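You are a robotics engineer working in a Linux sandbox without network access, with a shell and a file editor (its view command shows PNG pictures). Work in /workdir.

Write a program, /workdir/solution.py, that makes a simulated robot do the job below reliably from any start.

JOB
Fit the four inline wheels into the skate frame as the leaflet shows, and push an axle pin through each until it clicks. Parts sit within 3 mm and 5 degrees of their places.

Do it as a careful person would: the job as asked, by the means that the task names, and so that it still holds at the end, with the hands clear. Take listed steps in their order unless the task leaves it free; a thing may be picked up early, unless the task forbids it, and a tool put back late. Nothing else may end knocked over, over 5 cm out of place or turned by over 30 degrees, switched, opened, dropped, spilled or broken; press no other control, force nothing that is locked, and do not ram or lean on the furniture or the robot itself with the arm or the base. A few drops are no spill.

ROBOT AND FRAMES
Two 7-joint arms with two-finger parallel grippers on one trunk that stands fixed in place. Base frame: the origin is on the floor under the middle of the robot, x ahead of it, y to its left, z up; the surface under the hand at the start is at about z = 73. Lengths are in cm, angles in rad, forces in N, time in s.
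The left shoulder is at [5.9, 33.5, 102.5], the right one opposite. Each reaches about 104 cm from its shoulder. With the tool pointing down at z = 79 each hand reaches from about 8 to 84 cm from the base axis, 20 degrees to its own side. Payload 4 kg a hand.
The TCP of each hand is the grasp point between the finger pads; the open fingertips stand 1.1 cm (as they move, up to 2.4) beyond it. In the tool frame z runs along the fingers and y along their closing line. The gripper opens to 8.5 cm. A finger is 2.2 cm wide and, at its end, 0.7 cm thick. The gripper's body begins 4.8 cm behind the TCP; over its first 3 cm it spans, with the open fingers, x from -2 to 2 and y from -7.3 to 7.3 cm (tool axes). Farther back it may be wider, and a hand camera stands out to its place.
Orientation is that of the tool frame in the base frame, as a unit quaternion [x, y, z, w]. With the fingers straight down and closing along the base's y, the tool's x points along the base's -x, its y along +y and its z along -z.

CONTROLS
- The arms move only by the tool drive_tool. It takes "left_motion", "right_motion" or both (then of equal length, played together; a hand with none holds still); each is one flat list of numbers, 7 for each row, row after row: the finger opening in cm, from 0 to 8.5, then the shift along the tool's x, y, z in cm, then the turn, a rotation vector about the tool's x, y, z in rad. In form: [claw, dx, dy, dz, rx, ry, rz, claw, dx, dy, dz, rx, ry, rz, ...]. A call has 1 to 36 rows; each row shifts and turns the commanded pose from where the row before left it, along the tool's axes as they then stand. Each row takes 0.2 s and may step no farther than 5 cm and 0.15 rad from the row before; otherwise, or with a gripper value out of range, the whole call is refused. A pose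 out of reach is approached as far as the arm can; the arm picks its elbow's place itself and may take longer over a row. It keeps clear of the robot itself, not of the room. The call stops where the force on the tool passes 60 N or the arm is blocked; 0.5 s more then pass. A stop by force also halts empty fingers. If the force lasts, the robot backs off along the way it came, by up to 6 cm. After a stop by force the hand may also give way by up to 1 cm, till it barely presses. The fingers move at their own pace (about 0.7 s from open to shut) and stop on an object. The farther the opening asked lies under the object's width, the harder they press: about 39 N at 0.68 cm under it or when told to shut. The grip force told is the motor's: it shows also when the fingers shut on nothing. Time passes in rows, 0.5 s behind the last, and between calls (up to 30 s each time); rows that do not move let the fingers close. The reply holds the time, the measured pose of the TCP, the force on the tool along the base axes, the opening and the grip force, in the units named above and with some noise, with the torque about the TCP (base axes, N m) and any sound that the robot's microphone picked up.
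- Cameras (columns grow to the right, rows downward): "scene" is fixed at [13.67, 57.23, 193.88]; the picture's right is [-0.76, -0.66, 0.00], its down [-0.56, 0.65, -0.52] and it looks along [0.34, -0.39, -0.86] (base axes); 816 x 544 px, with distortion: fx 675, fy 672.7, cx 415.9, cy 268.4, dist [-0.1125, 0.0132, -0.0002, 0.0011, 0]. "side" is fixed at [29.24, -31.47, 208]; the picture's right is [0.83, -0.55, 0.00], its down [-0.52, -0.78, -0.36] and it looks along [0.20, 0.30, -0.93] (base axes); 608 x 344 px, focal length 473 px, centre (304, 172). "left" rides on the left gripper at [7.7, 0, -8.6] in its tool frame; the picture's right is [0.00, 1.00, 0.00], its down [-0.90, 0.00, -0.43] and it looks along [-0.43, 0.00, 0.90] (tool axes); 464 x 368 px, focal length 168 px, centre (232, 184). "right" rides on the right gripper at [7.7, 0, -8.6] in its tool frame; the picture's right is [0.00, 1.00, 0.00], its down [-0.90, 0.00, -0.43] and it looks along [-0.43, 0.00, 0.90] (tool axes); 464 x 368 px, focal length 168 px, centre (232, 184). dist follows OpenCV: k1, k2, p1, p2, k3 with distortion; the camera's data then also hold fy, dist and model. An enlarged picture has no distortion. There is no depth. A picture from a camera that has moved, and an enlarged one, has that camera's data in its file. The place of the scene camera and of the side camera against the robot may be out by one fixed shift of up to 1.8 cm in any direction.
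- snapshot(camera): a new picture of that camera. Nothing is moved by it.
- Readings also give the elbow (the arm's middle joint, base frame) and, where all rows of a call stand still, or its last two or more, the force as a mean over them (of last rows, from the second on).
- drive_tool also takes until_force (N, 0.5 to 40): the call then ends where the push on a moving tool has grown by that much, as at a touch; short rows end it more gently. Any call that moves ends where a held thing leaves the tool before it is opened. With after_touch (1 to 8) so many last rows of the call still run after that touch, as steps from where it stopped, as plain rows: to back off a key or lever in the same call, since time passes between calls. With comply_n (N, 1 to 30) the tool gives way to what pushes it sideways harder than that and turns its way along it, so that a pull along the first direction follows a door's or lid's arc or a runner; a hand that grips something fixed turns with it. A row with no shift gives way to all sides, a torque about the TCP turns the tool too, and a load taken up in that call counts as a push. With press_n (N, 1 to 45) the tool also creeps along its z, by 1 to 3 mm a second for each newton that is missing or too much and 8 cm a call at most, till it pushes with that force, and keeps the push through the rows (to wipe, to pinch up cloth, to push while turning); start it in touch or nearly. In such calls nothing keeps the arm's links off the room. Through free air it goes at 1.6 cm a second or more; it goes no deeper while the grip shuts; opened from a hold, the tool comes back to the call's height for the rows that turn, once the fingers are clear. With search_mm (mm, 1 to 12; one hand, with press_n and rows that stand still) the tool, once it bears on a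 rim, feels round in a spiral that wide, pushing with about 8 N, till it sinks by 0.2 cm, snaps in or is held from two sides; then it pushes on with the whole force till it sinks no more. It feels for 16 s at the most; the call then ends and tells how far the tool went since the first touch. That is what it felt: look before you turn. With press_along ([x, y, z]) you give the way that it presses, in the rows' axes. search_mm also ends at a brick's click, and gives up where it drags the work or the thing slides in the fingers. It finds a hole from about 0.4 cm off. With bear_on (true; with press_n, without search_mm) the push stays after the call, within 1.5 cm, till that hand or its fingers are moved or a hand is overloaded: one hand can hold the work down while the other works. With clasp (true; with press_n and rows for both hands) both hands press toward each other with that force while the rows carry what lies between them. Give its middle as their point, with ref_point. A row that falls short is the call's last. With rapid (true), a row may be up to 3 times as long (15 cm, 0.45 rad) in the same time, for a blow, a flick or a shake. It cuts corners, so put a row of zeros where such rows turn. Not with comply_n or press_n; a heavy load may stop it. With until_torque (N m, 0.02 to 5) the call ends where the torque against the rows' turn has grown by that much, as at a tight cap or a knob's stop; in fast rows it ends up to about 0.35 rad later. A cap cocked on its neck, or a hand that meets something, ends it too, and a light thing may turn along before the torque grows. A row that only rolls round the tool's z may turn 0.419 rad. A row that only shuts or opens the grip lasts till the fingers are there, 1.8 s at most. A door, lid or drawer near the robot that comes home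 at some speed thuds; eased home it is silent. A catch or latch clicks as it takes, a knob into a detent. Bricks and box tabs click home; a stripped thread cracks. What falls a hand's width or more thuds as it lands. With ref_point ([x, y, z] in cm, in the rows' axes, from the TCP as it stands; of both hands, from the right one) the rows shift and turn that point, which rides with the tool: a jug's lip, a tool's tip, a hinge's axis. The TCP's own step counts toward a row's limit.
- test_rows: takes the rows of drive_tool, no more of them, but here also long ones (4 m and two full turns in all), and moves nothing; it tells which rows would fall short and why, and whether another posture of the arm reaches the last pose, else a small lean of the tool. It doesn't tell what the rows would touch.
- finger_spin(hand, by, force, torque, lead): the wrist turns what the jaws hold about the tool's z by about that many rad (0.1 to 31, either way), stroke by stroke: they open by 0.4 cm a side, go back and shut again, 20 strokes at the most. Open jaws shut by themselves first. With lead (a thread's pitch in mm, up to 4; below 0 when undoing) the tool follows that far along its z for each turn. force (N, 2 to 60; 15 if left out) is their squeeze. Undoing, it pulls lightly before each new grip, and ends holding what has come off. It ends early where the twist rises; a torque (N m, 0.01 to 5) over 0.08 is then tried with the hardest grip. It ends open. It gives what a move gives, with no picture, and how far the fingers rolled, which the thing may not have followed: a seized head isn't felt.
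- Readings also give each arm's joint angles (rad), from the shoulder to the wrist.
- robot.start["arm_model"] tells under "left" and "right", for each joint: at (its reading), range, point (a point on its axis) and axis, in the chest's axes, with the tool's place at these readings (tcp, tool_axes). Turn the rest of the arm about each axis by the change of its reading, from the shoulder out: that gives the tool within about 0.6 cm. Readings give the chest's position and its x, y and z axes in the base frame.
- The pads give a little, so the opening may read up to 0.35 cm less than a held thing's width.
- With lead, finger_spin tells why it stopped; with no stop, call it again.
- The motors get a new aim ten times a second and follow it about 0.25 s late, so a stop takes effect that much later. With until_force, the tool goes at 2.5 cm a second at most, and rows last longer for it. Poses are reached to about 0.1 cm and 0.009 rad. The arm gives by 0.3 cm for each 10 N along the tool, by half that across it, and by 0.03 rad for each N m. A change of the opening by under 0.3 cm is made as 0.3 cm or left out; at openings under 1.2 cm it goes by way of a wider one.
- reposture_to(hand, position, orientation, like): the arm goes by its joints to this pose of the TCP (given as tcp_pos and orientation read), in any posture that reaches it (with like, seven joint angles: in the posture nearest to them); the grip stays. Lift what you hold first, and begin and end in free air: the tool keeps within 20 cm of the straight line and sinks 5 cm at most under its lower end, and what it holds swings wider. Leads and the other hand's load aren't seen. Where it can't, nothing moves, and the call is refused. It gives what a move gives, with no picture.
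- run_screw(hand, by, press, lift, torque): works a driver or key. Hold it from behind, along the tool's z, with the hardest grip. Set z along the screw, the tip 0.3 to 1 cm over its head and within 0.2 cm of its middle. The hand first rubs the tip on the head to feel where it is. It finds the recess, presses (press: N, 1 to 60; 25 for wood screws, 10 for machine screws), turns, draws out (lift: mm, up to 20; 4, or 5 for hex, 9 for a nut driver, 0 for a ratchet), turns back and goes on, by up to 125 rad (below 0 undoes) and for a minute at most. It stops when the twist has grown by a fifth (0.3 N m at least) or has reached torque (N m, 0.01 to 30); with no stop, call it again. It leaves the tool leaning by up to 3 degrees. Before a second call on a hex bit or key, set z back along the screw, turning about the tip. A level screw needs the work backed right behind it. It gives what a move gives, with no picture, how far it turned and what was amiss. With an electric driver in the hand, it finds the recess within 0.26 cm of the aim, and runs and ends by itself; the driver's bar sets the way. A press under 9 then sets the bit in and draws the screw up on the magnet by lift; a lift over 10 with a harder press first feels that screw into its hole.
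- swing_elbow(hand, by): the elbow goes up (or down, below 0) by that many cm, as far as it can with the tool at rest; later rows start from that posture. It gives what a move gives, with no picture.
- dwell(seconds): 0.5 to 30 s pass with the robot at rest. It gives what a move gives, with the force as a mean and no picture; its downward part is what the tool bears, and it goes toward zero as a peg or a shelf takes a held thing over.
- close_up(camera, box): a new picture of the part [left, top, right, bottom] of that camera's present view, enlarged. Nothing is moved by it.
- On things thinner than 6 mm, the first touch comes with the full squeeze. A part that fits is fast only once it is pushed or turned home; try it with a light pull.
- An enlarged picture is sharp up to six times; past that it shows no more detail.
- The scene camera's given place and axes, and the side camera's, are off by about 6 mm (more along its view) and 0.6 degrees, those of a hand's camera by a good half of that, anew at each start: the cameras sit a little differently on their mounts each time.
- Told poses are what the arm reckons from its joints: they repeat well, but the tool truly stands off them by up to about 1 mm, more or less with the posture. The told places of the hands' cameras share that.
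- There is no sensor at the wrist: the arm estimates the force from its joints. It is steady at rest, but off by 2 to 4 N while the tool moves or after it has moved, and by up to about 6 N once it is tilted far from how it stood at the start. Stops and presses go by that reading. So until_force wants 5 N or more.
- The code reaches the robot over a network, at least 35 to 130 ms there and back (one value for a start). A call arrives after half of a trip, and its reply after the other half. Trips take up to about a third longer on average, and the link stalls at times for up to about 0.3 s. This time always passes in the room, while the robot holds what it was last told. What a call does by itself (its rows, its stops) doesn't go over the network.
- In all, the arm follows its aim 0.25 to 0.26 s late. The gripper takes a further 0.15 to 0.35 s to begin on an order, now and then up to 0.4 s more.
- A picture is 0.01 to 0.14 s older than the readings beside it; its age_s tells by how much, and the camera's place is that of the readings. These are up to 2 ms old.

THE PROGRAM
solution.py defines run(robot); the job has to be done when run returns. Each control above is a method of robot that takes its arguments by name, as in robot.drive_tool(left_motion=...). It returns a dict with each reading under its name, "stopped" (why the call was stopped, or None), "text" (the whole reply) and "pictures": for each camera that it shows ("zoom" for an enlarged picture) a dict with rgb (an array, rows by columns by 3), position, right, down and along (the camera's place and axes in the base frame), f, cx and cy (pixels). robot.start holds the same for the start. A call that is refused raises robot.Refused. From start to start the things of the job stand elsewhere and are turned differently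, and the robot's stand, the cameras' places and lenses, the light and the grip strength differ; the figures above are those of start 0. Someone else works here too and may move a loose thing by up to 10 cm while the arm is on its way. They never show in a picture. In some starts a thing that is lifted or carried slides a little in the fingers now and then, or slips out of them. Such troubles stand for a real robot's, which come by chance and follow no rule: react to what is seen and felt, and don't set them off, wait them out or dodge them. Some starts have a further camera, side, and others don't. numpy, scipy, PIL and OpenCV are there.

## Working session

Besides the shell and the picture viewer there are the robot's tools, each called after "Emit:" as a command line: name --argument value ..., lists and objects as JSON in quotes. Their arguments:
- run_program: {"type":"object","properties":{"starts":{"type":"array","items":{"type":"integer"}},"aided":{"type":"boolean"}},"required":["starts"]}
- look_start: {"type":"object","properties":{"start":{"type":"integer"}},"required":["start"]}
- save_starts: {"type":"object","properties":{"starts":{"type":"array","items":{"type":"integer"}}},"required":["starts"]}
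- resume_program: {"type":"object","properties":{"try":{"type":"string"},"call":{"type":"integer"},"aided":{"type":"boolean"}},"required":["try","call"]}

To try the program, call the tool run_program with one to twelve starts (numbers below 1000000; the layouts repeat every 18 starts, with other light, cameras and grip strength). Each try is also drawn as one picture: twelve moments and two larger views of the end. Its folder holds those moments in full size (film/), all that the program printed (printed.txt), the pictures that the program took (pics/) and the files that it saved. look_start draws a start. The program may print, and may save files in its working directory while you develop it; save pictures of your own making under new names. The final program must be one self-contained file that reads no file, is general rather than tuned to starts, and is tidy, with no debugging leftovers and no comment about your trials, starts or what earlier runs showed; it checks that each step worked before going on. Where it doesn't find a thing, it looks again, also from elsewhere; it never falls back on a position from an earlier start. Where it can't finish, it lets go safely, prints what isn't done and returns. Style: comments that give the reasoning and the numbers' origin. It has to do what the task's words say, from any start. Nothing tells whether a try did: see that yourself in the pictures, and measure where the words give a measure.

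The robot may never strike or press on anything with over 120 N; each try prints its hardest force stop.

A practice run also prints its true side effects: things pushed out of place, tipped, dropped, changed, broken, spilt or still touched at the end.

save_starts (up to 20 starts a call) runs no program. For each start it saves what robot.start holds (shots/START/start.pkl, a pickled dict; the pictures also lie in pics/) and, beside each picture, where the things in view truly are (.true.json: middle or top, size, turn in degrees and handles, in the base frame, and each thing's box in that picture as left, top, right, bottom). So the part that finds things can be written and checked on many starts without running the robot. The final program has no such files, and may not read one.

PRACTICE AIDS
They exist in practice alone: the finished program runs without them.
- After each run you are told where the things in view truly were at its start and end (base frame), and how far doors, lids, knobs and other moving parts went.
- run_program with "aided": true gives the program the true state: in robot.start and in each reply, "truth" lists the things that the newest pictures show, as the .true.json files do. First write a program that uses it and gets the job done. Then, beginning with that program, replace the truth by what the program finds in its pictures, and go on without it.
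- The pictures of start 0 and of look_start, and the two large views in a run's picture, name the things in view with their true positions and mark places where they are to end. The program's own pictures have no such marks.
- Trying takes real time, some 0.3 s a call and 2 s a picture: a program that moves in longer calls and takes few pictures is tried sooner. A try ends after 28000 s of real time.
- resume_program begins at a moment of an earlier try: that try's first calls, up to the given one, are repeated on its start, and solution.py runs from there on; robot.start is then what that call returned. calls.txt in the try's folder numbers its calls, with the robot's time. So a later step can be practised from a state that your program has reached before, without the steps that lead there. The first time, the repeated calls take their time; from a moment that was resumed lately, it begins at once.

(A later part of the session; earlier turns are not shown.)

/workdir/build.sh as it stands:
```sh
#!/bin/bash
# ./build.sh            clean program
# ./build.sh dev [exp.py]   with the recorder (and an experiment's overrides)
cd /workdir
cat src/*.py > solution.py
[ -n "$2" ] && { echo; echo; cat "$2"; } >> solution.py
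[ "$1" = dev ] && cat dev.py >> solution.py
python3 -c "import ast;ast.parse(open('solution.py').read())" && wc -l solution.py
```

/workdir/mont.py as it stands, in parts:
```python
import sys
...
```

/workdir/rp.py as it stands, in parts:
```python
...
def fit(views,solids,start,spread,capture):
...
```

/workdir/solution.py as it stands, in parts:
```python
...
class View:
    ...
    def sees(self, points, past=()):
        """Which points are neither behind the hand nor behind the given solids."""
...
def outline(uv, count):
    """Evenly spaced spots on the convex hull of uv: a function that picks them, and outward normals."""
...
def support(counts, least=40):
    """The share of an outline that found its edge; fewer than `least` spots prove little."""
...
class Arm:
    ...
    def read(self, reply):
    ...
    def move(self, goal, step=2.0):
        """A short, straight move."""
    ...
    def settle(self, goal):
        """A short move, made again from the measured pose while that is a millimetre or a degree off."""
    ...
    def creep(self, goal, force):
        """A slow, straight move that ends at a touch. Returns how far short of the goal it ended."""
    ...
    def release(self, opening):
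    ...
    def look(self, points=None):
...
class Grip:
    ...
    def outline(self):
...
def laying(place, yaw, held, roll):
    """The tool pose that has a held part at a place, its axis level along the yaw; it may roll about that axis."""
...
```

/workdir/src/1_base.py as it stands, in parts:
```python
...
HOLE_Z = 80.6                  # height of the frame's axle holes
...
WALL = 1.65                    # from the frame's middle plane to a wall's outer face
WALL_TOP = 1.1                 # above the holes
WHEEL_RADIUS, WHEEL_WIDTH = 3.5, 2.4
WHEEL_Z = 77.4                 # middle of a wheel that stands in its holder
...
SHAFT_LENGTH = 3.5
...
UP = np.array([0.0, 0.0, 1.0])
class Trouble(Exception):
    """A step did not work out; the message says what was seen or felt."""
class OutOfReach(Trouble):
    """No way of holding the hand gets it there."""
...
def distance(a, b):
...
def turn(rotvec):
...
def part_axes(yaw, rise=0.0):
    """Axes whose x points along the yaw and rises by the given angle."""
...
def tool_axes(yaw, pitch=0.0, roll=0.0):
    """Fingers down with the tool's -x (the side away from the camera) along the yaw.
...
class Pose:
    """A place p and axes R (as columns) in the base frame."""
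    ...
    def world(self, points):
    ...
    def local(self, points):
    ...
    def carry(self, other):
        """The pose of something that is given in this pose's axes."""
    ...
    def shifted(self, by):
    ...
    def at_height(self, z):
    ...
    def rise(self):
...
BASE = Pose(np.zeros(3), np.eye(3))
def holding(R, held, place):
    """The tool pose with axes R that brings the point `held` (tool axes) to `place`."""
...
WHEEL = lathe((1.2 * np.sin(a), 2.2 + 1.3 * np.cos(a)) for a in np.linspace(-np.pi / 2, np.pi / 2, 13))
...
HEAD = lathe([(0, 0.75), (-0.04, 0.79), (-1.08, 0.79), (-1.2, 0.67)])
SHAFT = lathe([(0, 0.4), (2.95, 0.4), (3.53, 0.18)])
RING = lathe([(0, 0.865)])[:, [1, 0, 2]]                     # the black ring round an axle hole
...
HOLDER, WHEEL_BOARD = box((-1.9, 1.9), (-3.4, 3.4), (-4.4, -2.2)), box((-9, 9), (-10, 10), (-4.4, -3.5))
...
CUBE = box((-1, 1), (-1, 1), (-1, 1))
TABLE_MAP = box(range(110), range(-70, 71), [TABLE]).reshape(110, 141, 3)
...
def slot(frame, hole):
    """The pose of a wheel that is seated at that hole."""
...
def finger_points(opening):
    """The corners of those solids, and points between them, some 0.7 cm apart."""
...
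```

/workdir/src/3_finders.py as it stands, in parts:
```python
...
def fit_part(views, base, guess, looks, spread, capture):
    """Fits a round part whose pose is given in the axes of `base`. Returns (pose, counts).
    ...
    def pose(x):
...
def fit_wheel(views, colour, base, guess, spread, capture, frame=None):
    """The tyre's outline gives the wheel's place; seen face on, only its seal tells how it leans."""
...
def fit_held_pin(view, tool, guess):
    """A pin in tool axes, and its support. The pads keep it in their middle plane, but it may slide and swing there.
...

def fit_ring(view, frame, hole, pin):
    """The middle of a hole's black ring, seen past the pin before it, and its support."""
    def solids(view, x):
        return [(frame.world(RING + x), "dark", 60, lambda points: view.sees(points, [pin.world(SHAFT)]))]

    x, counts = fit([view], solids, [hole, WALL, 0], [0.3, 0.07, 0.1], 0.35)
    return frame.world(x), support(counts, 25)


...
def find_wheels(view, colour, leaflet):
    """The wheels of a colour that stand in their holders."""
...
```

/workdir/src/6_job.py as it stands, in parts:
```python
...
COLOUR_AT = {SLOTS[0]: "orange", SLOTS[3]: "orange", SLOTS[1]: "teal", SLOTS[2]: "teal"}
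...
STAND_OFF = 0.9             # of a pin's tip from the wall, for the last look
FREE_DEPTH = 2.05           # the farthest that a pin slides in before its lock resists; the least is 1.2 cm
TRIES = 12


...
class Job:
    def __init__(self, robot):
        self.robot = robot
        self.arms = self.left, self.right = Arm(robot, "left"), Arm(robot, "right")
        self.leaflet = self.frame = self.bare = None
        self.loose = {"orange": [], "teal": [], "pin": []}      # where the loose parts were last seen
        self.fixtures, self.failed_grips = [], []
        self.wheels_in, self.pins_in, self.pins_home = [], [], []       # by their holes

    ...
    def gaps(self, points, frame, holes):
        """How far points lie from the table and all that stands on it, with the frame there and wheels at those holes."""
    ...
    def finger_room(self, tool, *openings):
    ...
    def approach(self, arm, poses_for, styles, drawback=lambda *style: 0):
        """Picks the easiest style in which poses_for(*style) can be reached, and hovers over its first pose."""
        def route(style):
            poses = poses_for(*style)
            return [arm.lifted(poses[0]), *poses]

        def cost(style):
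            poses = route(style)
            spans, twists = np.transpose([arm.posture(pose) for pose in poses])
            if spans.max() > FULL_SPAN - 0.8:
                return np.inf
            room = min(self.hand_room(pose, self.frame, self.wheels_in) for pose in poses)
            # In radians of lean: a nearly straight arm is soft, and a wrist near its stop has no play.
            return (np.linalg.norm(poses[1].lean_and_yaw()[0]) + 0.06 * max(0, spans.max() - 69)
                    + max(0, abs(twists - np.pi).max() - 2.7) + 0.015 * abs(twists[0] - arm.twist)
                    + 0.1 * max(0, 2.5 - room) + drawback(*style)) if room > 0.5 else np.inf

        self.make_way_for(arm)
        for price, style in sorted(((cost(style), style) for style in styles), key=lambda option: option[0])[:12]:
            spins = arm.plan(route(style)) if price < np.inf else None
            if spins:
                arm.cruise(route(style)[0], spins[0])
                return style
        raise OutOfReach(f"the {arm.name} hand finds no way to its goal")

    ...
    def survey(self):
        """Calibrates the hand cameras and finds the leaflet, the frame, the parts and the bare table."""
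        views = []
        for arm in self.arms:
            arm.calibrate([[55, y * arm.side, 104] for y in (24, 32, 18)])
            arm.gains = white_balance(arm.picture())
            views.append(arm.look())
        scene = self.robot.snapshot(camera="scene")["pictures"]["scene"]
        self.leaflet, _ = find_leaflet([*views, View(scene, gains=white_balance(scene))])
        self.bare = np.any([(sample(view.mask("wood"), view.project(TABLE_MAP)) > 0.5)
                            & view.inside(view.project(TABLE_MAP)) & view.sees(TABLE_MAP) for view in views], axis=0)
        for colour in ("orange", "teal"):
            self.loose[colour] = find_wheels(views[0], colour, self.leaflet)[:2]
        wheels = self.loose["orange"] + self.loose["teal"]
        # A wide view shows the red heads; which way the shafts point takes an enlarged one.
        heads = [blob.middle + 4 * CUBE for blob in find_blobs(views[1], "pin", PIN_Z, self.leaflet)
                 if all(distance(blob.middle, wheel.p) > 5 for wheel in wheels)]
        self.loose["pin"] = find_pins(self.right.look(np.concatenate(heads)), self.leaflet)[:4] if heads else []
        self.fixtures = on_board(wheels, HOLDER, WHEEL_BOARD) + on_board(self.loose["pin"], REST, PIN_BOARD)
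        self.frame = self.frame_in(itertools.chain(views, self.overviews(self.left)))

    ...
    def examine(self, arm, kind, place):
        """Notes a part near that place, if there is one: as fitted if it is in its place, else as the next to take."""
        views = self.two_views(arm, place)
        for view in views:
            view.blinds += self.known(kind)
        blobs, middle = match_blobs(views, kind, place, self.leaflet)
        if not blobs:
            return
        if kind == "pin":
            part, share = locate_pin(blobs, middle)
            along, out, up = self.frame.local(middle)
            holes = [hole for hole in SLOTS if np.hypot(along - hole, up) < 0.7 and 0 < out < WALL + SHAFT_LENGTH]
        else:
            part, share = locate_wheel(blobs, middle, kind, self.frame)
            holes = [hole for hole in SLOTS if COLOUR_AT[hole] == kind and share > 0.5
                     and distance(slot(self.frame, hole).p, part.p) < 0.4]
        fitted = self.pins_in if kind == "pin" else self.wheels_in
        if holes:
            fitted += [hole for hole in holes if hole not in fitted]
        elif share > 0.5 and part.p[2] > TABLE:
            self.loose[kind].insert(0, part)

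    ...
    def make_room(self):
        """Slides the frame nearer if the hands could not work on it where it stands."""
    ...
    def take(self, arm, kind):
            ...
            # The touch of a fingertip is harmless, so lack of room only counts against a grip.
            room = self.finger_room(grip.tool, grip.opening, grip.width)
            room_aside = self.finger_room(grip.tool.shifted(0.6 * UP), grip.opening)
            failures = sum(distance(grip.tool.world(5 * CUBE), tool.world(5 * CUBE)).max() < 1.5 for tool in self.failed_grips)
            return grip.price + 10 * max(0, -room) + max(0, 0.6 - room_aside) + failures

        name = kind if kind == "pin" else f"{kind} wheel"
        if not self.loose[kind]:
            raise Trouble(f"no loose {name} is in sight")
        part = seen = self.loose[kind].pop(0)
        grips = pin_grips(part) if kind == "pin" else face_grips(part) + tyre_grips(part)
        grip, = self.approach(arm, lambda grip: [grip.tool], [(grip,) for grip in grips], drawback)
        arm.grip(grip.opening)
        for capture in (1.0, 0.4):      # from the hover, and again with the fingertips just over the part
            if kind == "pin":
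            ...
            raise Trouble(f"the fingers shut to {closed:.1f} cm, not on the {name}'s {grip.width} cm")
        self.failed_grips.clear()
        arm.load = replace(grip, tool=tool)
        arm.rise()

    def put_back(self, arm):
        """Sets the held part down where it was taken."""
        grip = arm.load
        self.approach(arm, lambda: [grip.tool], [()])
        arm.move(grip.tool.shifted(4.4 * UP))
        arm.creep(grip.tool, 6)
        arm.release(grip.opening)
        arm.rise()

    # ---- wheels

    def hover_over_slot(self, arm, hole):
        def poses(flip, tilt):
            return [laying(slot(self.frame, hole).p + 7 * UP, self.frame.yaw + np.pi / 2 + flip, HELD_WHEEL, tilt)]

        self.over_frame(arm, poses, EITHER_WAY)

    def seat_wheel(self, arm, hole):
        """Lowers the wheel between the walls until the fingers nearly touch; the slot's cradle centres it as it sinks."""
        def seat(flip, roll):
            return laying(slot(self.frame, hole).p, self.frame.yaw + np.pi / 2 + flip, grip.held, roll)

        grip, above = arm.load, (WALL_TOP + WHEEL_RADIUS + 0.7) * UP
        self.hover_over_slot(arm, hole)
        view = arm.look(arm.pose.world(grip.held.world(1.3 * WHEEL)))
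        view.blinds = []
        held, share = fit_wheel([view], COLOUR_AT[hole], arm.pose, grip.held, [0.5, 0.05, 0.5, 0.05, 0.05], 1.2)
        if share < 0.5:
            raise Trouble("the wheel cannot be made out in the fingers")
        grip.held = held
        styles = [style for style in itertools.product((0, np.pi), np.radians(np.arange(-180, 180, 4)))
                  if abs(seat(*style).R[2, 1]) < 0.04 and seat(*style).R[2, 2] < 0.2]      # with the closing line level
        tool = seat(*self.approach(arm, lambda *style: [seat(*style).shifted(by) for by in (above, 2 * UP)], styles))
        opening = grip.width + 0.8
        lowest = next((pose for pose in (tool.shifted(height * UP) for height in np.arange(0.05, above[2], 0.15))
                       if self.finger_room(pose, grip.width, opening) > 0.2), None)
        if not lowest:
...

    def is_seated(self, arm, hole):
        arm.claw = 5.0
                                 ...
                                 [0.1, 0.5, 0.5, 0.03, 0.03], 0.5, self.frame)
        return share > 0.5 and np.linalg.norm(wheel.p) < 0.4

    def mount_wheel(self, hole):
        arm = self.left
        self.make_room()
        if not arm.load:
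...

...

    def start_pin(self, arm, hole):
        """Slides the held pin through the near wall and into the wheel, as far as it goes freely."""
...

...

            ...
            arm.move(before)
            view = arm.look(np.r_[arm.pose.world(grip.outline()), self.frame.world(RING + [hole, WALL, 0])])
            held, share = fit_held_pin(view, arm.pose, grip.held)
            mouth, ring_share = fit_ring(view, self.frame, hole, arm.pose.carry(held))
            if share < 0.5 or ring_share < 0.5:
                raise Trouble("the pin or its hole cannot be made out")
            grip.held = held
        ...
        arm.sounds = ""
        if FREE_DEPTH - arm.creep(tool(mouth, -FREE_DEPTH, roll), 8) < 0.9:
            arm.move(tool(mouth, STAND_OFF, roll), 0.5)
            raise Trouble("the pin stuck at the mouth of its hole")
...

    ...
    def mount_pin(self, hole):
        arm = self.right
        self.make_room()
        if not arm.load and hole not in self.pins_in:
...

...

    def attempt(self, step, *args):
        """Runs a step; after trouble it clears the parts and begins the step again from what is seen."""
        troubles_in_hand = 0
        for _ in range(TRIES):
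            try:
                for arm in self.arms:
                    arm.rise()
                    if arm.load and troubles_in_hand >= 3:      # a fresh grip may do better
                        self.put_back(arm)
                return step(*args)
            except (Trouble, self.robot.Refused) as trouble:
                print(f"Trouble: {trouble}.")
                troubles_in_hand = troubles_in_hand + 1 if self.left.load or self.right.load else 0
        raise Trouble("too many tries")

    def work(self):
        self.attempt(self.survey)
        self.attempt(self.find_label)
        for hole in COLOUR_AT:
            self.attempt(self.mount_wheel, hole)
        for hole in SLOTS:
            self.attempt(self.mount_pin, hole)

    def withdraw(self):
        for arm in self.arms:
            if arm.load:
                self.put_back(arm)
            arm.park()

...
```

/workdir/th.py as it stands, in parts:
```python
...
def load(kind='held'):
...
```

```bash
cd /workdir && cat dep.py && python3 dep.py 2>&1 | tail -40; cat dev.py
```

```text
import sys,io,contextlib,glob
for d in sys.argv[1:]:
    g={'__name__':'x'}; sys.argv=['rp',d,'-q']
    exec(open('rp.py').read().split('try: run(P)')[0],g); out=[]
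    A,J=g['Arm'],g['Job']; c=A.creep; pg=J.pin_gap; st={}
    def creep(s,goal,force):
        r=c(s,goal,force)
        if sys._getframe(1).f_code.co_name=='start_pin': out.append(f"h{sys._getframe(1).f_locals['hole']:+.0f} d{2.05-r:.2f}"); st['n']=1
        return r
    def gap(s,*a):
        r=pg(s,*a)
        if st.pop('n',0): out[-1]+=f'/{3.5-r:.2f}' if r is not None else '/none'
        return r
    A.creep=creep; J.pin_gap=gap
    with contextlib.redirect_stdout(io.StringIO()):
        try: g['run'](g['P'])
        except g['End']: pass
    print(d[5:],'  '.join(out))


# DEV: record all calls; with RESUME=(folder, call) the first calls are answered from that run's log
import pickle, traceback
class _Rec:
    def __init__(self, robot):
        self._r, self.log, self.old = robot, [], []
        self.start, self.Refused = robot.start, robot.Refused
        if 'RESUME' in globals():
            self.start, old = pickle.load(open(f'/workdir/runs/{RESUME[0]}/log.pkl', 'rb'))
            self.old = old[:RESUME[1]]
    def __getattr__(self, name):
        def call(**kw):
            if len(self.log) < len(self.old):
                n, k, r = self.old[len(self.log)]
                assert n == name, f'diverged at {len(self.log) + 1}: {name} vs {n}'
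                self.log.append((n, k, r))
                if isinstance(r, str): raise self.Refused(r)
                return r
            try:
                r = getattr(self._r, name)(**kw)
            except self.Refused as e:
                self.log.append((name, kw, 'REFUSED ' + str(e))); raise
            self.log.append((name, kw, dict(r)))
            return r
        return call
_run = run
def run(robot):
    rec = _Rec(robot)
    try:
        _run(rec)
    except BaseException:
        print(traceback.format_exc()[-1500:])
    finally:
        pickle.dump((dict(rec.start), rec.log), open('log.pkl', 'wb'))
        print('calls', len(rec.log), 'pictures', sum(n in ('snapshot', 'close_up') for n, _, _ in rec.log))
```

```bash
cd /workdir && cat rp.py; ls runs; ls runs/026_start7 | head; grep -v '^$' runs/026_start7/printed.txt | head -30
```

```text
"""replay a run's log offline with diagnostics: python3 rp.py runs/NNN_startS [-q] [-old]"""
import sys,pickle,glob,io,os
from PIL import Image,ImageDraw
from mont import mont
d=sys.argv[1] if '/' in sys.argv[1] else sorted(glob.glob(f'runs/*_start{sys.argv[1]}'))[-1]
src=open(d+'/solution.py').read().split('# DEV')[0] if '-new' not in sys.argv else ''.join(open(f).read() for f in sorted(glob.glob('src/*.py')))
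exec(src)
np.set_printoptions(suppress=True,linewidth=200)
start,log=pickle.load(open(d+'/log.pkl','rb'))
Q='-q' in sys.argv
class End(BaseException): pass
class Player:
    class Refused(Exception): pass
    def __init__(s): s.start=start;s.k=0;s.truth=[];s.t=0
    def __getattr__(s,name):
        def call(**kw):
            if s.k>=min(len(log),int(os.environ.get('UPTO',9999))): raise End('log ended')
            n,k,r=log[s.k];s.k+=1
            if n!=name: raise End(f'diverged at {s.k}: {name} vs {n}')
            if isinstance(r,str): raise s.Refused(r)
            if n in('snapshot','close_up'): s.truth=r.get('truth') or []
            if n=='test_rows' and 'every row' not in r['text']: print(f'  #{s.k} test',r['text'][:200].replace('\n',' '))
            if n=='drive_tool':
                s.t=r['t'];h=[x for x in k if 'motion' in x][0].split('_')[0]
                if '-m' in sys.argv or r['stopped'] or 'heard' in r or ('until_force' in k and not Q):
                    print(f"  #{s.k} t{r['t']} {h} {r[h+'_tcp_pos']} F{r[h+'_contact_force']} o{r[h+'_opening']} g{r[h+'_grasp_force']} rows{len(k[h+'_motion'])//7}",k.get('until_force',''),r['stopped'] or '',r.get('heard',''))
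            return r
        return call
P=Player();shots=[]
def near(name,p):
    c=[t for t in P.truth if name in t['name'] and 'board' not in t['name']]
    return min(c,key=lambda t:distance(t['centre'],p)) if c else None
_fit=fit
def fit(views,solids,start,spread,capture):
    x,c=_fit(views,solids,start,spread,capture)
    if '-p' in sys.argv:
        v=views[-1]
        if not shots or shots[-1][0] is not v: shots.append((v,P.k,[]))
        for pts,col,n,shown in solids(v,x):
            pick,_=outline(v.project(pts),n);X=pick(pts);shots[-1][2].append((v.project(X),shown(X) if shown else np.ones(n,bool)))
    return x,c
def patch(name,show):
    if name not in globals(): return
    f=globals()[name]
    def g(*a,**k):
        r=f(*a,**k)
        if (not Q or name in('label_contrast','locate_wheel','locate_pin')) and not sys._getframe(1).f_back.f_code.co_name.startswith(('locate','find_'+'frame')) and sys._getframe(1).f_code.co_name!='find_frame': print(f'  #{P.k} {name}',show(r,*a))
        return r
    globals()[name]=g
def s_frame(r,v,g,*a):
    f,s=r;t=near('frame',f.p);o=f'{f.p.round(2)} {np.degrees(f.yaw):.1f} sup {s:.2f} moved {g.local(f.p).round(2)}'
    return o+(f" | err {f.R[:2,:2].T@(f.p[:2]-t['centre'][:2]).round(2)} {(np.degrees(f.yaw)-t['yaw']+90)%180-90:.1f} label {'ok' if abs(wrap(f.yaw-np.radians(t['yaw'])))>2 else 'no'}".replace('\n','') if t else '')
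def s_wheel(r,v,col,base,*a):
    w,s=r;W=base.carry(w);t=near(col,W.p);o=f'{col} {w.p.round(2)} {np.degrees([w.yaw,w.rise]).round(1)} sup {s:.2f}'
    return o+(f" | err {(W.p-t['centre']).round(2)} {(np.degrees(W.yaw)-t['yaw'])%180-90:.1f} tilt {t['tilt']}" if t else '')
def s_pin(r,v,base,*a):
    if not(a and isinstance(a[0],Pose)): base=BASE
    w,s=r;W=base.carry(w);c=W.world([1.05,0,0]);t=near('pin',c);o=f'{w.p.round(2)} {np.degrees([w.yaw,w.rise]).round(1)} sup {s:.2f}'
    return o+(f" | err {((c-t['centre'])@W.R).round(2)} {(np.degrees(W.yaw)-t['yaw'])%180-90:.1f} rise {np.degrees(W.rise):.1f} tilt {t['tilt']}" if t else '')
np.set_printoptions(precision=2)
patch('fit_frame',s_frame);patch('fit_wheel',s_wheel);patch('fit_pin',s_pin)
patch('locate_wheel',lambda r,b,m,col,f:s_wheel(r,None,col,BASE));patch('locate_pin',lambda r,*a:s_pin(r,None,BASE))
patch('fit_held_pin',s_pin)
patch('fit_ring',lambda r,v,f,h,p:f'{(f.local(r[0])-[h,WALL,0]).round(2)} sup {r[1]:.2f}')
patch('calibrate',lambda r,*a:f'{(r[0].p-MOUNT.p).round(2)} sup {r[1]:.2f}')
patch('label_contrast',lambda r,v,f:f"{r:.2f} truth {[abs(wrap(f.yaw-np.radians(t['yaw'])))>2 for t in P.truth if 'frame' in t['name']]}")
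patch('find_leaflet',lambda r,*a:f'{r[0].p.round(1)} {np.degrees(r[0].yaw):.0f} {r[1]:.2f}')
def mpatch(name,before=None,after=None):
    if not hasattr(Job,name): return
    f=getattr(Job,name)
    def g(self,*a,**k):
        if before: print(before(self,*a))
        r=f(self,*a,**k)
        if after and after(self,r,*a): print(after(self,r,*a))
        return r
    setattr(Job,name,g)
for n in('survey','find_label','mount_wheel','mount_pin'): mpatch(n,lambda s,*a,n=n:f'== {n} {a} #{P.k} t{P.t}')
mpatch('approach',None,lambda s,r,arm,*a:'' if Q else f'  #{P.k} style {(r[0].width,r[0].opening,round(float(r[0].price),2),np.degrees(r[0].tool.lean_and_yaw()[0]).round()) if r and isinstance(r[0],Grip) else np.degrees(r).round()} span {arm.posture(arm.aim)[0]:.1f} twist {arm.twist:.2f}')
mpatch('better_place',None,lambda s,r,*a:r and f'  relocate {(r.p-s.frame.p).round(1)} {np.degrees(wrap(r.yaw-s.frame.yaw)):.0f} strain {np.degrees(s.strain(s.frame)):.0f}->{np.degrees(s.strain(r)):.0f} crowd {s.crowding(s.frame):.1f}->{s.crowding(r):.1f}')
mpatch('pin_gap',None,lambda s,r,*a:f'  #{P.k} gap {r if r is None else round(r,2)}')
try: run(P)
except End as e: print(e)
if shots:
    os.makedirs('v/rp',exist_ok=True)
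    for f in glob.glob('v/rp/*'): os.remove(f)
    for v,k,L in shots:
        I=Image.fromarray(np.uint8(v.rgb.clip(0,255)));I=I.resize((I.width*2,I.height*2),Image.BICUBIC);D=ImageDraw.Draw(I)
        for uv,sh in L:
            for (u,w),s in zip(uv*2,sh): D.ellipse([u-1,w-1,u+1,w+1],fill=(0,255,0) if s else(255,0,255))
        I.save(f'v/rp/{k}.png')
002_start0
003_start9
004_start9
005_start9
006_start9
007_start9
008_start9
009_start9
010_start9
011_start9
012_start1
012_start13
012_start3
013_start12
014_start12
015_start1
015_start9
016_start1
016_start9
017_start1
017_start9
018_start1
018_start2
018_start4
019_start1
020_start0
020_start1
020_start3
020_start5
020_start6
020_start7
021_start0
021_start3
021_start4
021_start6
021_start7
021_start9
022_start0
022_start3
022_start6
022_start9
023_start6
024_start10
024_start11
024_start2
024_start5
024_start6
024_start8
025_start12
025_start13
025_start14
025_start15
025_start16
025_start17
026_start1
026_start11
026_start13
026_start2
026_start4
026_start7
calls.txt
film
film.png
log.pkl
pics
printed.txt
solution.py
Trouble: the part has slipped out of the left hand.
dropped at [68.  15.8 91.4]
Trouble: the part has slipped out of the left hand.
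dropped at [67.9 10.8 89. ]
Trouble: the part has slipped out of the left hand.
Trouble: the left hand finds no way to its goal.
Trouble: the left hand finds no way to its goal.
Trouble: the left hand finds no way to its goal.
Trouble: the part has slipped out of the left hand.
Trouble: the left hand finds no way to its goal.
Trouble: the left hand finds no way to its goal.
Trouble: the left hand finds no way to its goal.
Trouble: the left hand finds no way to its goal.
Trouble: the left hand finds no way to its goal.
Not done: 4 wheels are not in the frame and 4 pins have not clicked home.
calls 258 pictures 85
```

```bash
cd /workdir && timeout 550 python3 dep.py runs/024_* runs/025_* runs/026_start1 runs/026_start4 runs/026_start11 2>&1 | tail -20
```

```text
024_start10 h-11 d1.62/1.35  h-4 d1.38/1.38  h+4 d1.26/1.23  h+11 d1.54/1.49
024_start11 h-11 d1.27/1.20  h-4 d1.37/1.35  h+4 d1.89/1.94  h+11 d1.81/1.86
024_start2 h-11 d1.31/1.25  h-4 d1.32/1.29  h+4 d0.05  h+4 d1.40/1.38  h+11 d0.17  h+11 d1.52/none  h+11 d1.63/1.51
024_start5 h-11 d1.66/1.31  h-4 d1.45/1.35  h+4 d1.40/1.03  h+11 d1.39/1.22
024_start6 h-11 d1.29/1.22  h-4 d1.32/1.33  h+4 d1.39/1.30  h+11 d0.04  h+11 d0.18  h+11 d0.25  h+11 d1.90/1.92
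024_start8 h-11 d1.48/1.16  h-4 d1.75/1.73  h+4 d1.66/1.66  h+11 d1.41/1.35
025_start12 h-11 d1.26/1.15  h-4 d1.83/1.91  h+4 d1.80/1.85  h+11 d1.64/1.36
025_start13 h-11 d0.09  h-11 d1.63/1.79  h-4 d1.19/1.29  h+4 d1.21/1.32  h+11 d0.89  h+11 d1.22/1.28
025_start14 h-11 d1.80/1.83  h-4 d1.34/1.36  h+4 d1.64/1.65  h+11 d0.38  h+11 d1.31/1.35
025_start15 h-11 d1.44/1.23  h-4 d1.30/1.18  h+4 d1.34/1.34  h+11 d1.25/1.10
025_start16 h-11 d1.31/1.31  h-4 d1.34/1.36  h+4 d1.32/1.19  h+11 d1.56/1.65
025_start17 h-11 d1.34/1.07  h-4 d1.25/1.32  h+4 d1.29/1.33  h+11 d1.66/1.73
026_start1 h-11 d1.94/1.93  h-4 d1.25/1.32  h+4 d1.22/1.23  h+11 d0.97/0.95  h+11 d1.58/1.56
026_start4 h-11 d1.47/1.38  h-4 d1.43/1.36  h+4 d1.39/1.41  h+11 d1.68/1.68
026_start11 h-11 d1.28/1.23  h-4 d1.28/1.34  h+4 d1.56/1.63  h+11 d0.91/0.98
```

```bash
cd /workdir && python3 rp.py runs/024_start2 2>&1 | awk '/mount_pin \(11.25/{f=1} f' | head -50 | cut -c1-200
```

```text
== mount_pin (11.25,) #242 t328.5
  #244 style (1.6, 3.6, 0.01, array([ 0., -0.,  0.])) span 59.2 twist 5.82
  #246 fit_pin [ 63.1  -23.18  75.29] [ 4.  -0.4] sup 0.87 | err [-0.15  0.   -0.01] -0.0 rise -0.4 tilt 90
  #248 fit_pin [ 63.1  -23.2   75.36] [ 3.9 -0. ] sup 0.89 | err [-0.15 -0.01  0.06] -0.1 rise -0.0 tilt 90
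  #250 t341.6 right [61.89, -23.3, 76.59] F[-0.9, 0.2, 0.6] o3.63 g0.1 rows10 8  
  #254 style [0.] span 64.8 twist 2.58
  #255 fit_frame [58.8   3.71 80.66] -102.5 sup 0.98 moved [0.01 0.03 0.03] | err [-0.01 -0.  ] 0.5 label ok
  #258 fit_pin [-1.4  -0.01  1.55] [-179.7    9.3] sup 0.83 | err [ 0.03 -0.06 -0.41] -1.1 rise -8.5 tilt 91
  #258 fit_ring [-0.01 -0.11 -0.07] sup 0.90
  #260 t357.9 right [62.71, -8.74, 81.98] F[-0.1, 0.1, 0.3] o1.56 g38.7 rows9 8 stopped in row 5 (right hand): the force on the tool changed by as much as was asked; the commanded pose now lies on the
Trouble: the pin stuck at the mouth of its hole.
== mount_pin (11.25,) #262 t361.2
  #264 style [0.] span 68.9 twist 2.61
  #265 fit_frame [58.7   3.71 80.65] -103.2 sup 0.98 moved [ 0.02 -0.1  -0.01] | err [-0.03  0.1 ] -0.2 label ok
  #268 fit_pin [-1.37 -0.02  1.5 ] [-179.6    7.4] sup 0.86 | err [ 0.05 -0.06 -0.37] -0.4 rise 2.2 tilt 100
  #268 fit_ring [ 0.   -0.12 -0.07] sup 1.00
  #270 t369.1 right [61.01, -8.53, 81.98] F[1.3, 0.1, 0.1] o1.56 g38.8 rows9 8 stopped in row 9 (right hand): the force on the tool changed by as much as was asked; the commanded pose now lies on the 
  #274 style [0. 0.] span 62.6 twist 3.95
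  #275 fit_frame [57.9   3.73 80.6 ] -107.0 sup 1.00 moved [ 0.16 -0.79 -0.05] | err [-0.03 -0.01] -0.0 label ok
  #277 style [0. 0.] span 61.2 twist 3.87
  #278 fit_frame [57.92  3.72 80.6 ] -107.1 sup 1.00 moved [ 0.01  0.02 -0.  ] | err [-0.03  0.01] -0.1 label ok
  #279 gap None
Trouble: the pin is not in its hole.
== mount_pin (11.25,) #279 t377.2
  #280 fit_frame [57.92  3.71 80.6 ] -107.1 sup 1.00 moved [ 0.01  0.   -0.  ] | err [-0.02  0.02] -0.1 label ok
  #283 style [252.   0.] span 63.2 twist 3.90
  #286 style [138.   0.] span 63.7 twist 2.07
  #287 locate_pin [63.18 -9.09 73.54] [-2.7 -7.3] sup 0.90 | err [-0.06  0.15 -0.21] 6.3 rise -7.3 tilt 83
  #289 style (1.6, 3.6, 0.47, array([ 6., 11., -0.])) span 67.8 twist 5.69
  #291 fit_pin [63.19 -9.13 73.56] [-7.2 -7.5] sup 0.86 | err [-0.06  0.03 -0.19] 1.8 rise -7.5 tilt 83
  #293 fit_pin [63.24 -9.14 73.69] [-7.2 -7.6] sup 0.86 | err [-0.03  0.02 -0.05] 1.8 rise -7.6 tilt 83
  #295 t399.7 right [62.73, -9.31, 75.79] F[-0.3, -0.5, 2.5] o3.63 g0.2 rows10 8  
  #299 style [-4.] span 61.3 twist 2.48
  #300 fit_frame [57.97  3.73 80.65] -106.8 sup 1.00 moved [-0.04  0.05  0.05] | err [-0.05  0.06] 0.2 label ok
  #303 fit_pin [-0.91 -0.02  1.94] [179.6  -4.7] sup 0.70 | err [-0.06 -0.   -0.01] 0.1 rise 0.8 tilt 91
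  #303 fit_ring [ 0.04 -0.13 -0.05] sup 1.00
  #306 t417.8 right [58.67, -8.26, 82.66] F[-1.9, 1.4, 1.4] o1.56 g38.7 rows9 8 stopped in row 9 (right hand): the force on the tool changed by as much as was asked; the commanded pose now lies on the
  #310 style [180.   0.] span 61.2 twist 1.12
  #311 fit_frame [57.9   3.79 80.54] -107.2 sup 0.84 moved [-0.04 -0.09 -0.1 ] | err [-0.09 -0.03] -0.2 label ok
  #312 gap 1.99
  #315 t430.6 right [56.46, -7.53, 82.52] F[-0.1, 0.6, 0.1] o8.13 g0.0 rows13 8  
  #317 t435.3 right [55.41, -7.21, 83.05] F[-3.9, 0.9, 2.8] o4.59 g16.1 rows12   snap
  #321 fit_frame [57.92  3.79 80.54] -107.1 sup 0.79 moved [-0.    0.02 -0.  ] | err [-0.09 -0.01] -0.1 label ok
  #322 gap 0.04
All four wheels are in the frame and all four pins have clicked home.
```

```bash
cd /workdir && mkdir -p old/v2 && cp src/*.py old/v2/ && python3 - <<'EOF'
import re
def sub(path, old, new):
    s=open(path).read(); assert s.count(old)==1, (path, old[:60], s.count(old)); open(path,'w').write(s.replace(old,new))
F,J,B='src/3_finders.py','src/6_job.py','src/1_base.py'
sub(F,'''def fit_ring(view, frame, hole, pin):
    """The middle of a hole's black ring, seen past the pin before it, and its support."""
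    def solids(view, x):
        return [(frame.world(RING + x), "dark", 60, lambda points: view.sees(points, [pin.world(SHAFT)]))]

    x, counts = fit([view], solids, [hole, WALL, 0], [0.3, 0.07, 0.1], 0.35)
    return frame.world(x), support(counts, 25)
''','''def fit_ring(view, frame, guess, pin, spread, capture):
    """The middle of a hole's black ring, seen past the pin before it, and its support."""
    def solids(view, x):
        return [(frame.world(RING + x), "dark", 60,
                 lambda points: view.sees(points, [pin.world(HEAD), pin.world(SHAFT)]))]

    x, counts = fit([view], solids, frame.local(guess), spread, capture)
    return frame.world(x), support(counts, 25)
''')
sub(J,'''FREE_DEPTH = 2.05           # the farthest that a pin slides in before its lock resists; the least is 1.2 cm
TRIES = 12
''','''FREE_DEPTH = 2.05           # a pin slides in by 1.2 cm at least and by this much at most before its lock resists
TRIES, TRIES_PER_GRIP = 16, 3
''')
sub(J,'''        self.leaflet = self.frame = self.bare = None
''','''        self.wheel_arm, self.pin_arm = self.arms
        self.leaflet = self.frame = self.bare = None
''')
sub(J,'''        self.fixtures, self.failed_grips = [], []
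''','''        self.fixtures, self.empty_holders, self.failed_grips = [], [], []
''')
sub(J,'''key=lambda option: option[0])[:12]:''','''key=lambda option: option[0])[:24]:''')
sub(J,'''            self.loose[colour] = find_wheels(views[0], colour, self.leaflet)[:2]
''','''            self.loose[colour] = sorted(find_wheels(views[0], colour, self.leaflet)[:2], key=lambda wheel: wheel.p[0])
''')
sub(J,'''            raise Trouble(f"no loose {name} is in sight")''','''            raise OutOfReach(f"the {arm.name} hand finds no loose {name}")''')
sub(J,'''        self.failed_grips.clear()
        arm.load = replace(grip, tool=tool)
        arm.rise()

    def put_back(self, arm):
        """Sets the held part down where it was taken."""
        grip = arm.load
        self.approach(arm, lambda: [grip.tool], [()])
        arm.move(grip.tool.shifted(4.4 * UP))
        arm.creep(grip.tool, 6)
        arm.release(grip.opening)
        arm.rise()
''','''        self.failed_grips.clear()
        if kind != "pin" and abs(seen.p[2] - WHEEL_Z) < 0.3 and abs(seen.rise) < 0.1:
            self.empty_holders.append(Pose(seen.p, part_axes(seen.yaw)).at_height(WHEEL_Z))
        arm.load = replace(grip, tool=tool)
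        arm.rise()

    def see_holder(self, arm, holder):
        """Where the seat of an empty holder is now, or None. It is pictured beside the held wheel."""
        def vantage(yaw):
            return [holding(tool_axes(yaw), np.array([7, 0, 13]), holder.p)]

        def looks(view, pose):
            return [(pose.world(HOLDER), "wood", 120, view.sees)]

        self.approach(arm, vantage, [(yaw,) for yaw in np.arange(0, 6.2, 0.4)])
        view = arm.look(holder.world(1.4 * HOLDER))
        found, counts = fit_part([view], BASE, holder, looks, [1, 1, 0.02, 0.1, 0.005], 0.8)
        return found if support(counts) > 0.5 else None

    def lay_on_table(self, arm):
        """Lays the held part down as it was lifted, but for a turn, where there is room all round to take it again."""
        def poses(spot, yaw):
            axes = turn(yaw * UP) @ grip.tool.R
            lowest = (np.r_[grip.outline(), finger_points(grip.width)] @ axes[2]).min()
            return [Pose(spot - [*(axes @ grip.held.p)[:2], lowest], axes)]

        grip = arm.load
        inland = ndimage.distance_transform_edt(ndimage.binary_closing(self.bare))[::4, ::4]
        spots = TABLE_MAP[::4, ::4][inland > 5]
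        spots = spots[self.gaps(spots + 8 * UP, self.frame, self.wheels_in) > 7.9]
        spots = sorted(spots, key=lambda spot: distance(spot, self.frame.p) + distance(spot, arm.shoulder))[:20]
        tool, = poses(*self.approach(arm, poses, itertools.product(spots, np.arange(0, 6.2, 0.4))))
        arm.move(tool.shifted(2 * UP))
        arm.creep(tool, 6)
        arm.release(grip.opening)
        arm.rise()

    def set_down(self, arm):
        """Frees a hand. A wheel is stood in a holder if one can be reached, since there it can be taken by its faces."""
        for holder in self.empty_holders if arm.load.shape is WHEEL else []:
            with contextlib.suppress(OutOfReach):
                seat = self.see_holder(arm, holder)
                if seat:
                    self.lower_wheel(arm, seat, HOLDER[:, 2].max())
                    return self.empty_holders.remove(holder)
        self.lay_on_table(arm)
''')
s=open(J).read()
a=s.index('    def seat_wheel(self, arm, hole):'); b=s.index('    def is_seated(')
s=s[:a]+'''    def lower_wheel(self, arm, seat, rim):
        """Lowers the wheel past a rim until the fingers nearly touch; the cradle below centres it as it sinks."""
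        def tool(flip, roll):
            return laying(seat.p, seat.yaw + flip, grip.held, roll)

        def poses(*style):
            return [tool(*style).shifted(height * UP) for height in (entry + 0.7, 2)]

        def fall(*style):
            """How far over its seat the wheel has to be let go. The rim guides it from 0.9 cm under its entry on."""
            return next((height for height in np.arange(0.05, entry - 0.9, 0.15)
                         if self.finger_room(tool(*style).shifted(height * UP), grip.width, opening) > 0.2), np.inf)

        grip = arm.load
        entry, opening = rim + WHEEL_RADIUS, grip.width + 0.8
        styles = [style for style in itertools.product((0, np.pi), np.radians(np.arange(-180, 180, 4)))
                  if abs(tool(*style).R[2, 1]) < 0.5 and tool(*style).R[2, 2] < 0.2]
        style = self.approach(arm, poses, styles, lambda *style: 0.2 * fall(*style))
        arm.settle(poses(*style)[0])
        if arm.creep(tool(*style).shifted(fall(*style) * UP), 14) > 0.9:       # rubbing along a wall takes up to 8 N
            raise Trouble("the wheel stuck above its seat")
        arm.release(opening)
        arm.rise()

    def seat_wheel(self, arm, hole):
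        grip = arm.load
        self.hover_over_slot(arm, hole)
        view = arm.look(arm.pose.world(grip.held.world(1.3 * WHEEL)))
        view.blinds = []
        held, share = fit_wheel([view], COLOUR_AT[hole], arm.pose, grip.held, [0.5, 0.05, 0.5, 0.05, 0.05], 1.2)
        if share < 0.5:
            raise Trouble("the wheel cannot be made out in the fingers")
        grip.held = held
        self.lower_wheel(arm, slot(self.frame, hole), WALL_TOP)

'''+s[b:]
open(J,'w').write(s)
sub(J,'np.linalg.norm(wheel.p) < 0.4','np.linalg.norm(wheel.p) < 0.5')
sub(J,'''distance(slot(self.frame, hole).p, part.p) < 0.4]''','''distance(slot(self.frame, hole).p, part.p) < 0.5]''')
sub(J,'''        arm = self.left
        self.make_room()''','''        arm = self.wheel_arm
        self.make_room()''')
sub(J,'''        arm = self.right
        self.make_room()''','''        arm = self.pin_arm
        self.make_room()''')
sub(J,'''            view = arm.look(np.r_[arm.pose.world(grip.outline()), self.frame.world(RING + [hole, WALL, 0])])
            held, share = fit_held_pin(view, arm.pose, grip.held)
            mouth, ring_share = fit_ring(view, self.frame, hole, arm.pose.carry(held))
''','''            view = arm.look(np.r_[arm.pose.world(grip.outline()), self.frame.world(RING + [hole, WALL, 0])])
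            held, share = fit_held_pin(view, arm.pose, grip.held)
            mouth, ring_share = fit_ring(view, self.frame, self.frame.world([hole, WALL, 0]), arm.pose.carry(held),
                                         [0.3, 0.07, 0.1], 0.35)
''')
sub(J,'''        if FREE_DEPTH - arm.creep(tool(mouth, -FREE_DEPTH, roll), 8) < 0.9:
            arm.move''','''        if FREE_DEPTH - arm.creep(tool(mouth, -FREE_DEPTH, roll), 8) < 1.1 or not self.has_entered(arm, mouth):
            arm.move''')
sub(J,'''    def start_pin(self, arm, hole):''','''    def has_entered(self, arm, mouth):
        """Whether the held pin is in far enough to stay; one that is stuck may have pushed the frame away instead."""
        pin = arm.pose.carry(arm.load.held)
        ring, share = fit_ring(arm.look(mouth + 2 * CUBE), self.frame, mouth, pin, [0.1, 0.5, 0.01], 0.6)
        return share > 0.4 and SHAFT_LENGTH - pin.local(ring)[0] > 0.8

    def start_pin(self, arm, hole):''')
s=open(J).read()
a=s.index('    def attempt(self, step, *args):'); b=s.index('    def work(self):')
s=s[:a]+'''    def attempt(self, step, *args):
        """Runs a step; after trouble it clears the parts and begins the step again from what is seen.

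        A grip that keeps failing is given up for a fresh one. The left hand is for the wheels and
        the right one for the pins, but they swap when a fallen part lies beyond one of them.
        """
        self.wheel_arm, self.pin_arm = self.arms
        patience = TRIES_PER_GRIP
        for _ in range(TRIES):
            try:
                for arm in self.arms:
                    arm.rise()
                    if arm.load and patience <= 0:
                        self.set_down(arm)
                        self.wheel_arm, self.pin_arm = self.arms
                        patience = TRIES_PER_GRIP
                return step(*args)
            except (Trouble, self.robot.Refused) as trouble:
                print(f"Trouble: {trouble}.")
                if self.left.load or self.right.load:
                    patience = 0 if isinstance(trouble, OutOfReach) else patience - 1
                else:
                    patience = TRIES_PER_GRIP
                    if isinstance(trouble, OutOfReach):
                        self.wheel_arm, self.pin_arm = self.pin_arm, self.wheel_arm
        raise Trouble("too many tries")

'''+s[b:]
s=s.replace('self.put_back(arm)','self.set_down(arm)')
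open(J,'w').write(s)
EOF
sed -i "s|^patch('fit_ring'.*|patch('fit_ring',lambda r,v,f,h,p,*a:f'{(f.local(r[0])-(f.local(h) if a else [h,WALL,0])).round(2)} sup {r[1]:.2f} depth {3.5-p.local(r[0])[0]:.2f}')|" rp.py
./build.sh && python3 - <<'EOF'
import time,numpy as np
exec(open('/workdir/solution.py').read())
class R: pass
import pickle
start,log=pickle.load(open('/workdir/runs/026_start7/log.pkl','rb'))
r=R(); r.start=start; j=Job(r); j.frame=Pose([60,0,HOLE_Z],part_axes(0)); j.leaflet=Pose([90,0,73],part_axes(0,-.5))
j.fixtures=[(Pose([60,30,77],part_axes(0)),HOLDER)]*10; j.loose['teal']=[Pose([60,30,77],part_axes(0))]*3
t=time.time()
for i in range(100): j.finger_room(Pose([60,0,85],tool_axes(0)),2.4,3.2)
print((time.time()-t)*10,'ms', len(finger_points(2.4)))
EOF
```

```text
1546 solution.py
0.9589195251464844 ms 315
```

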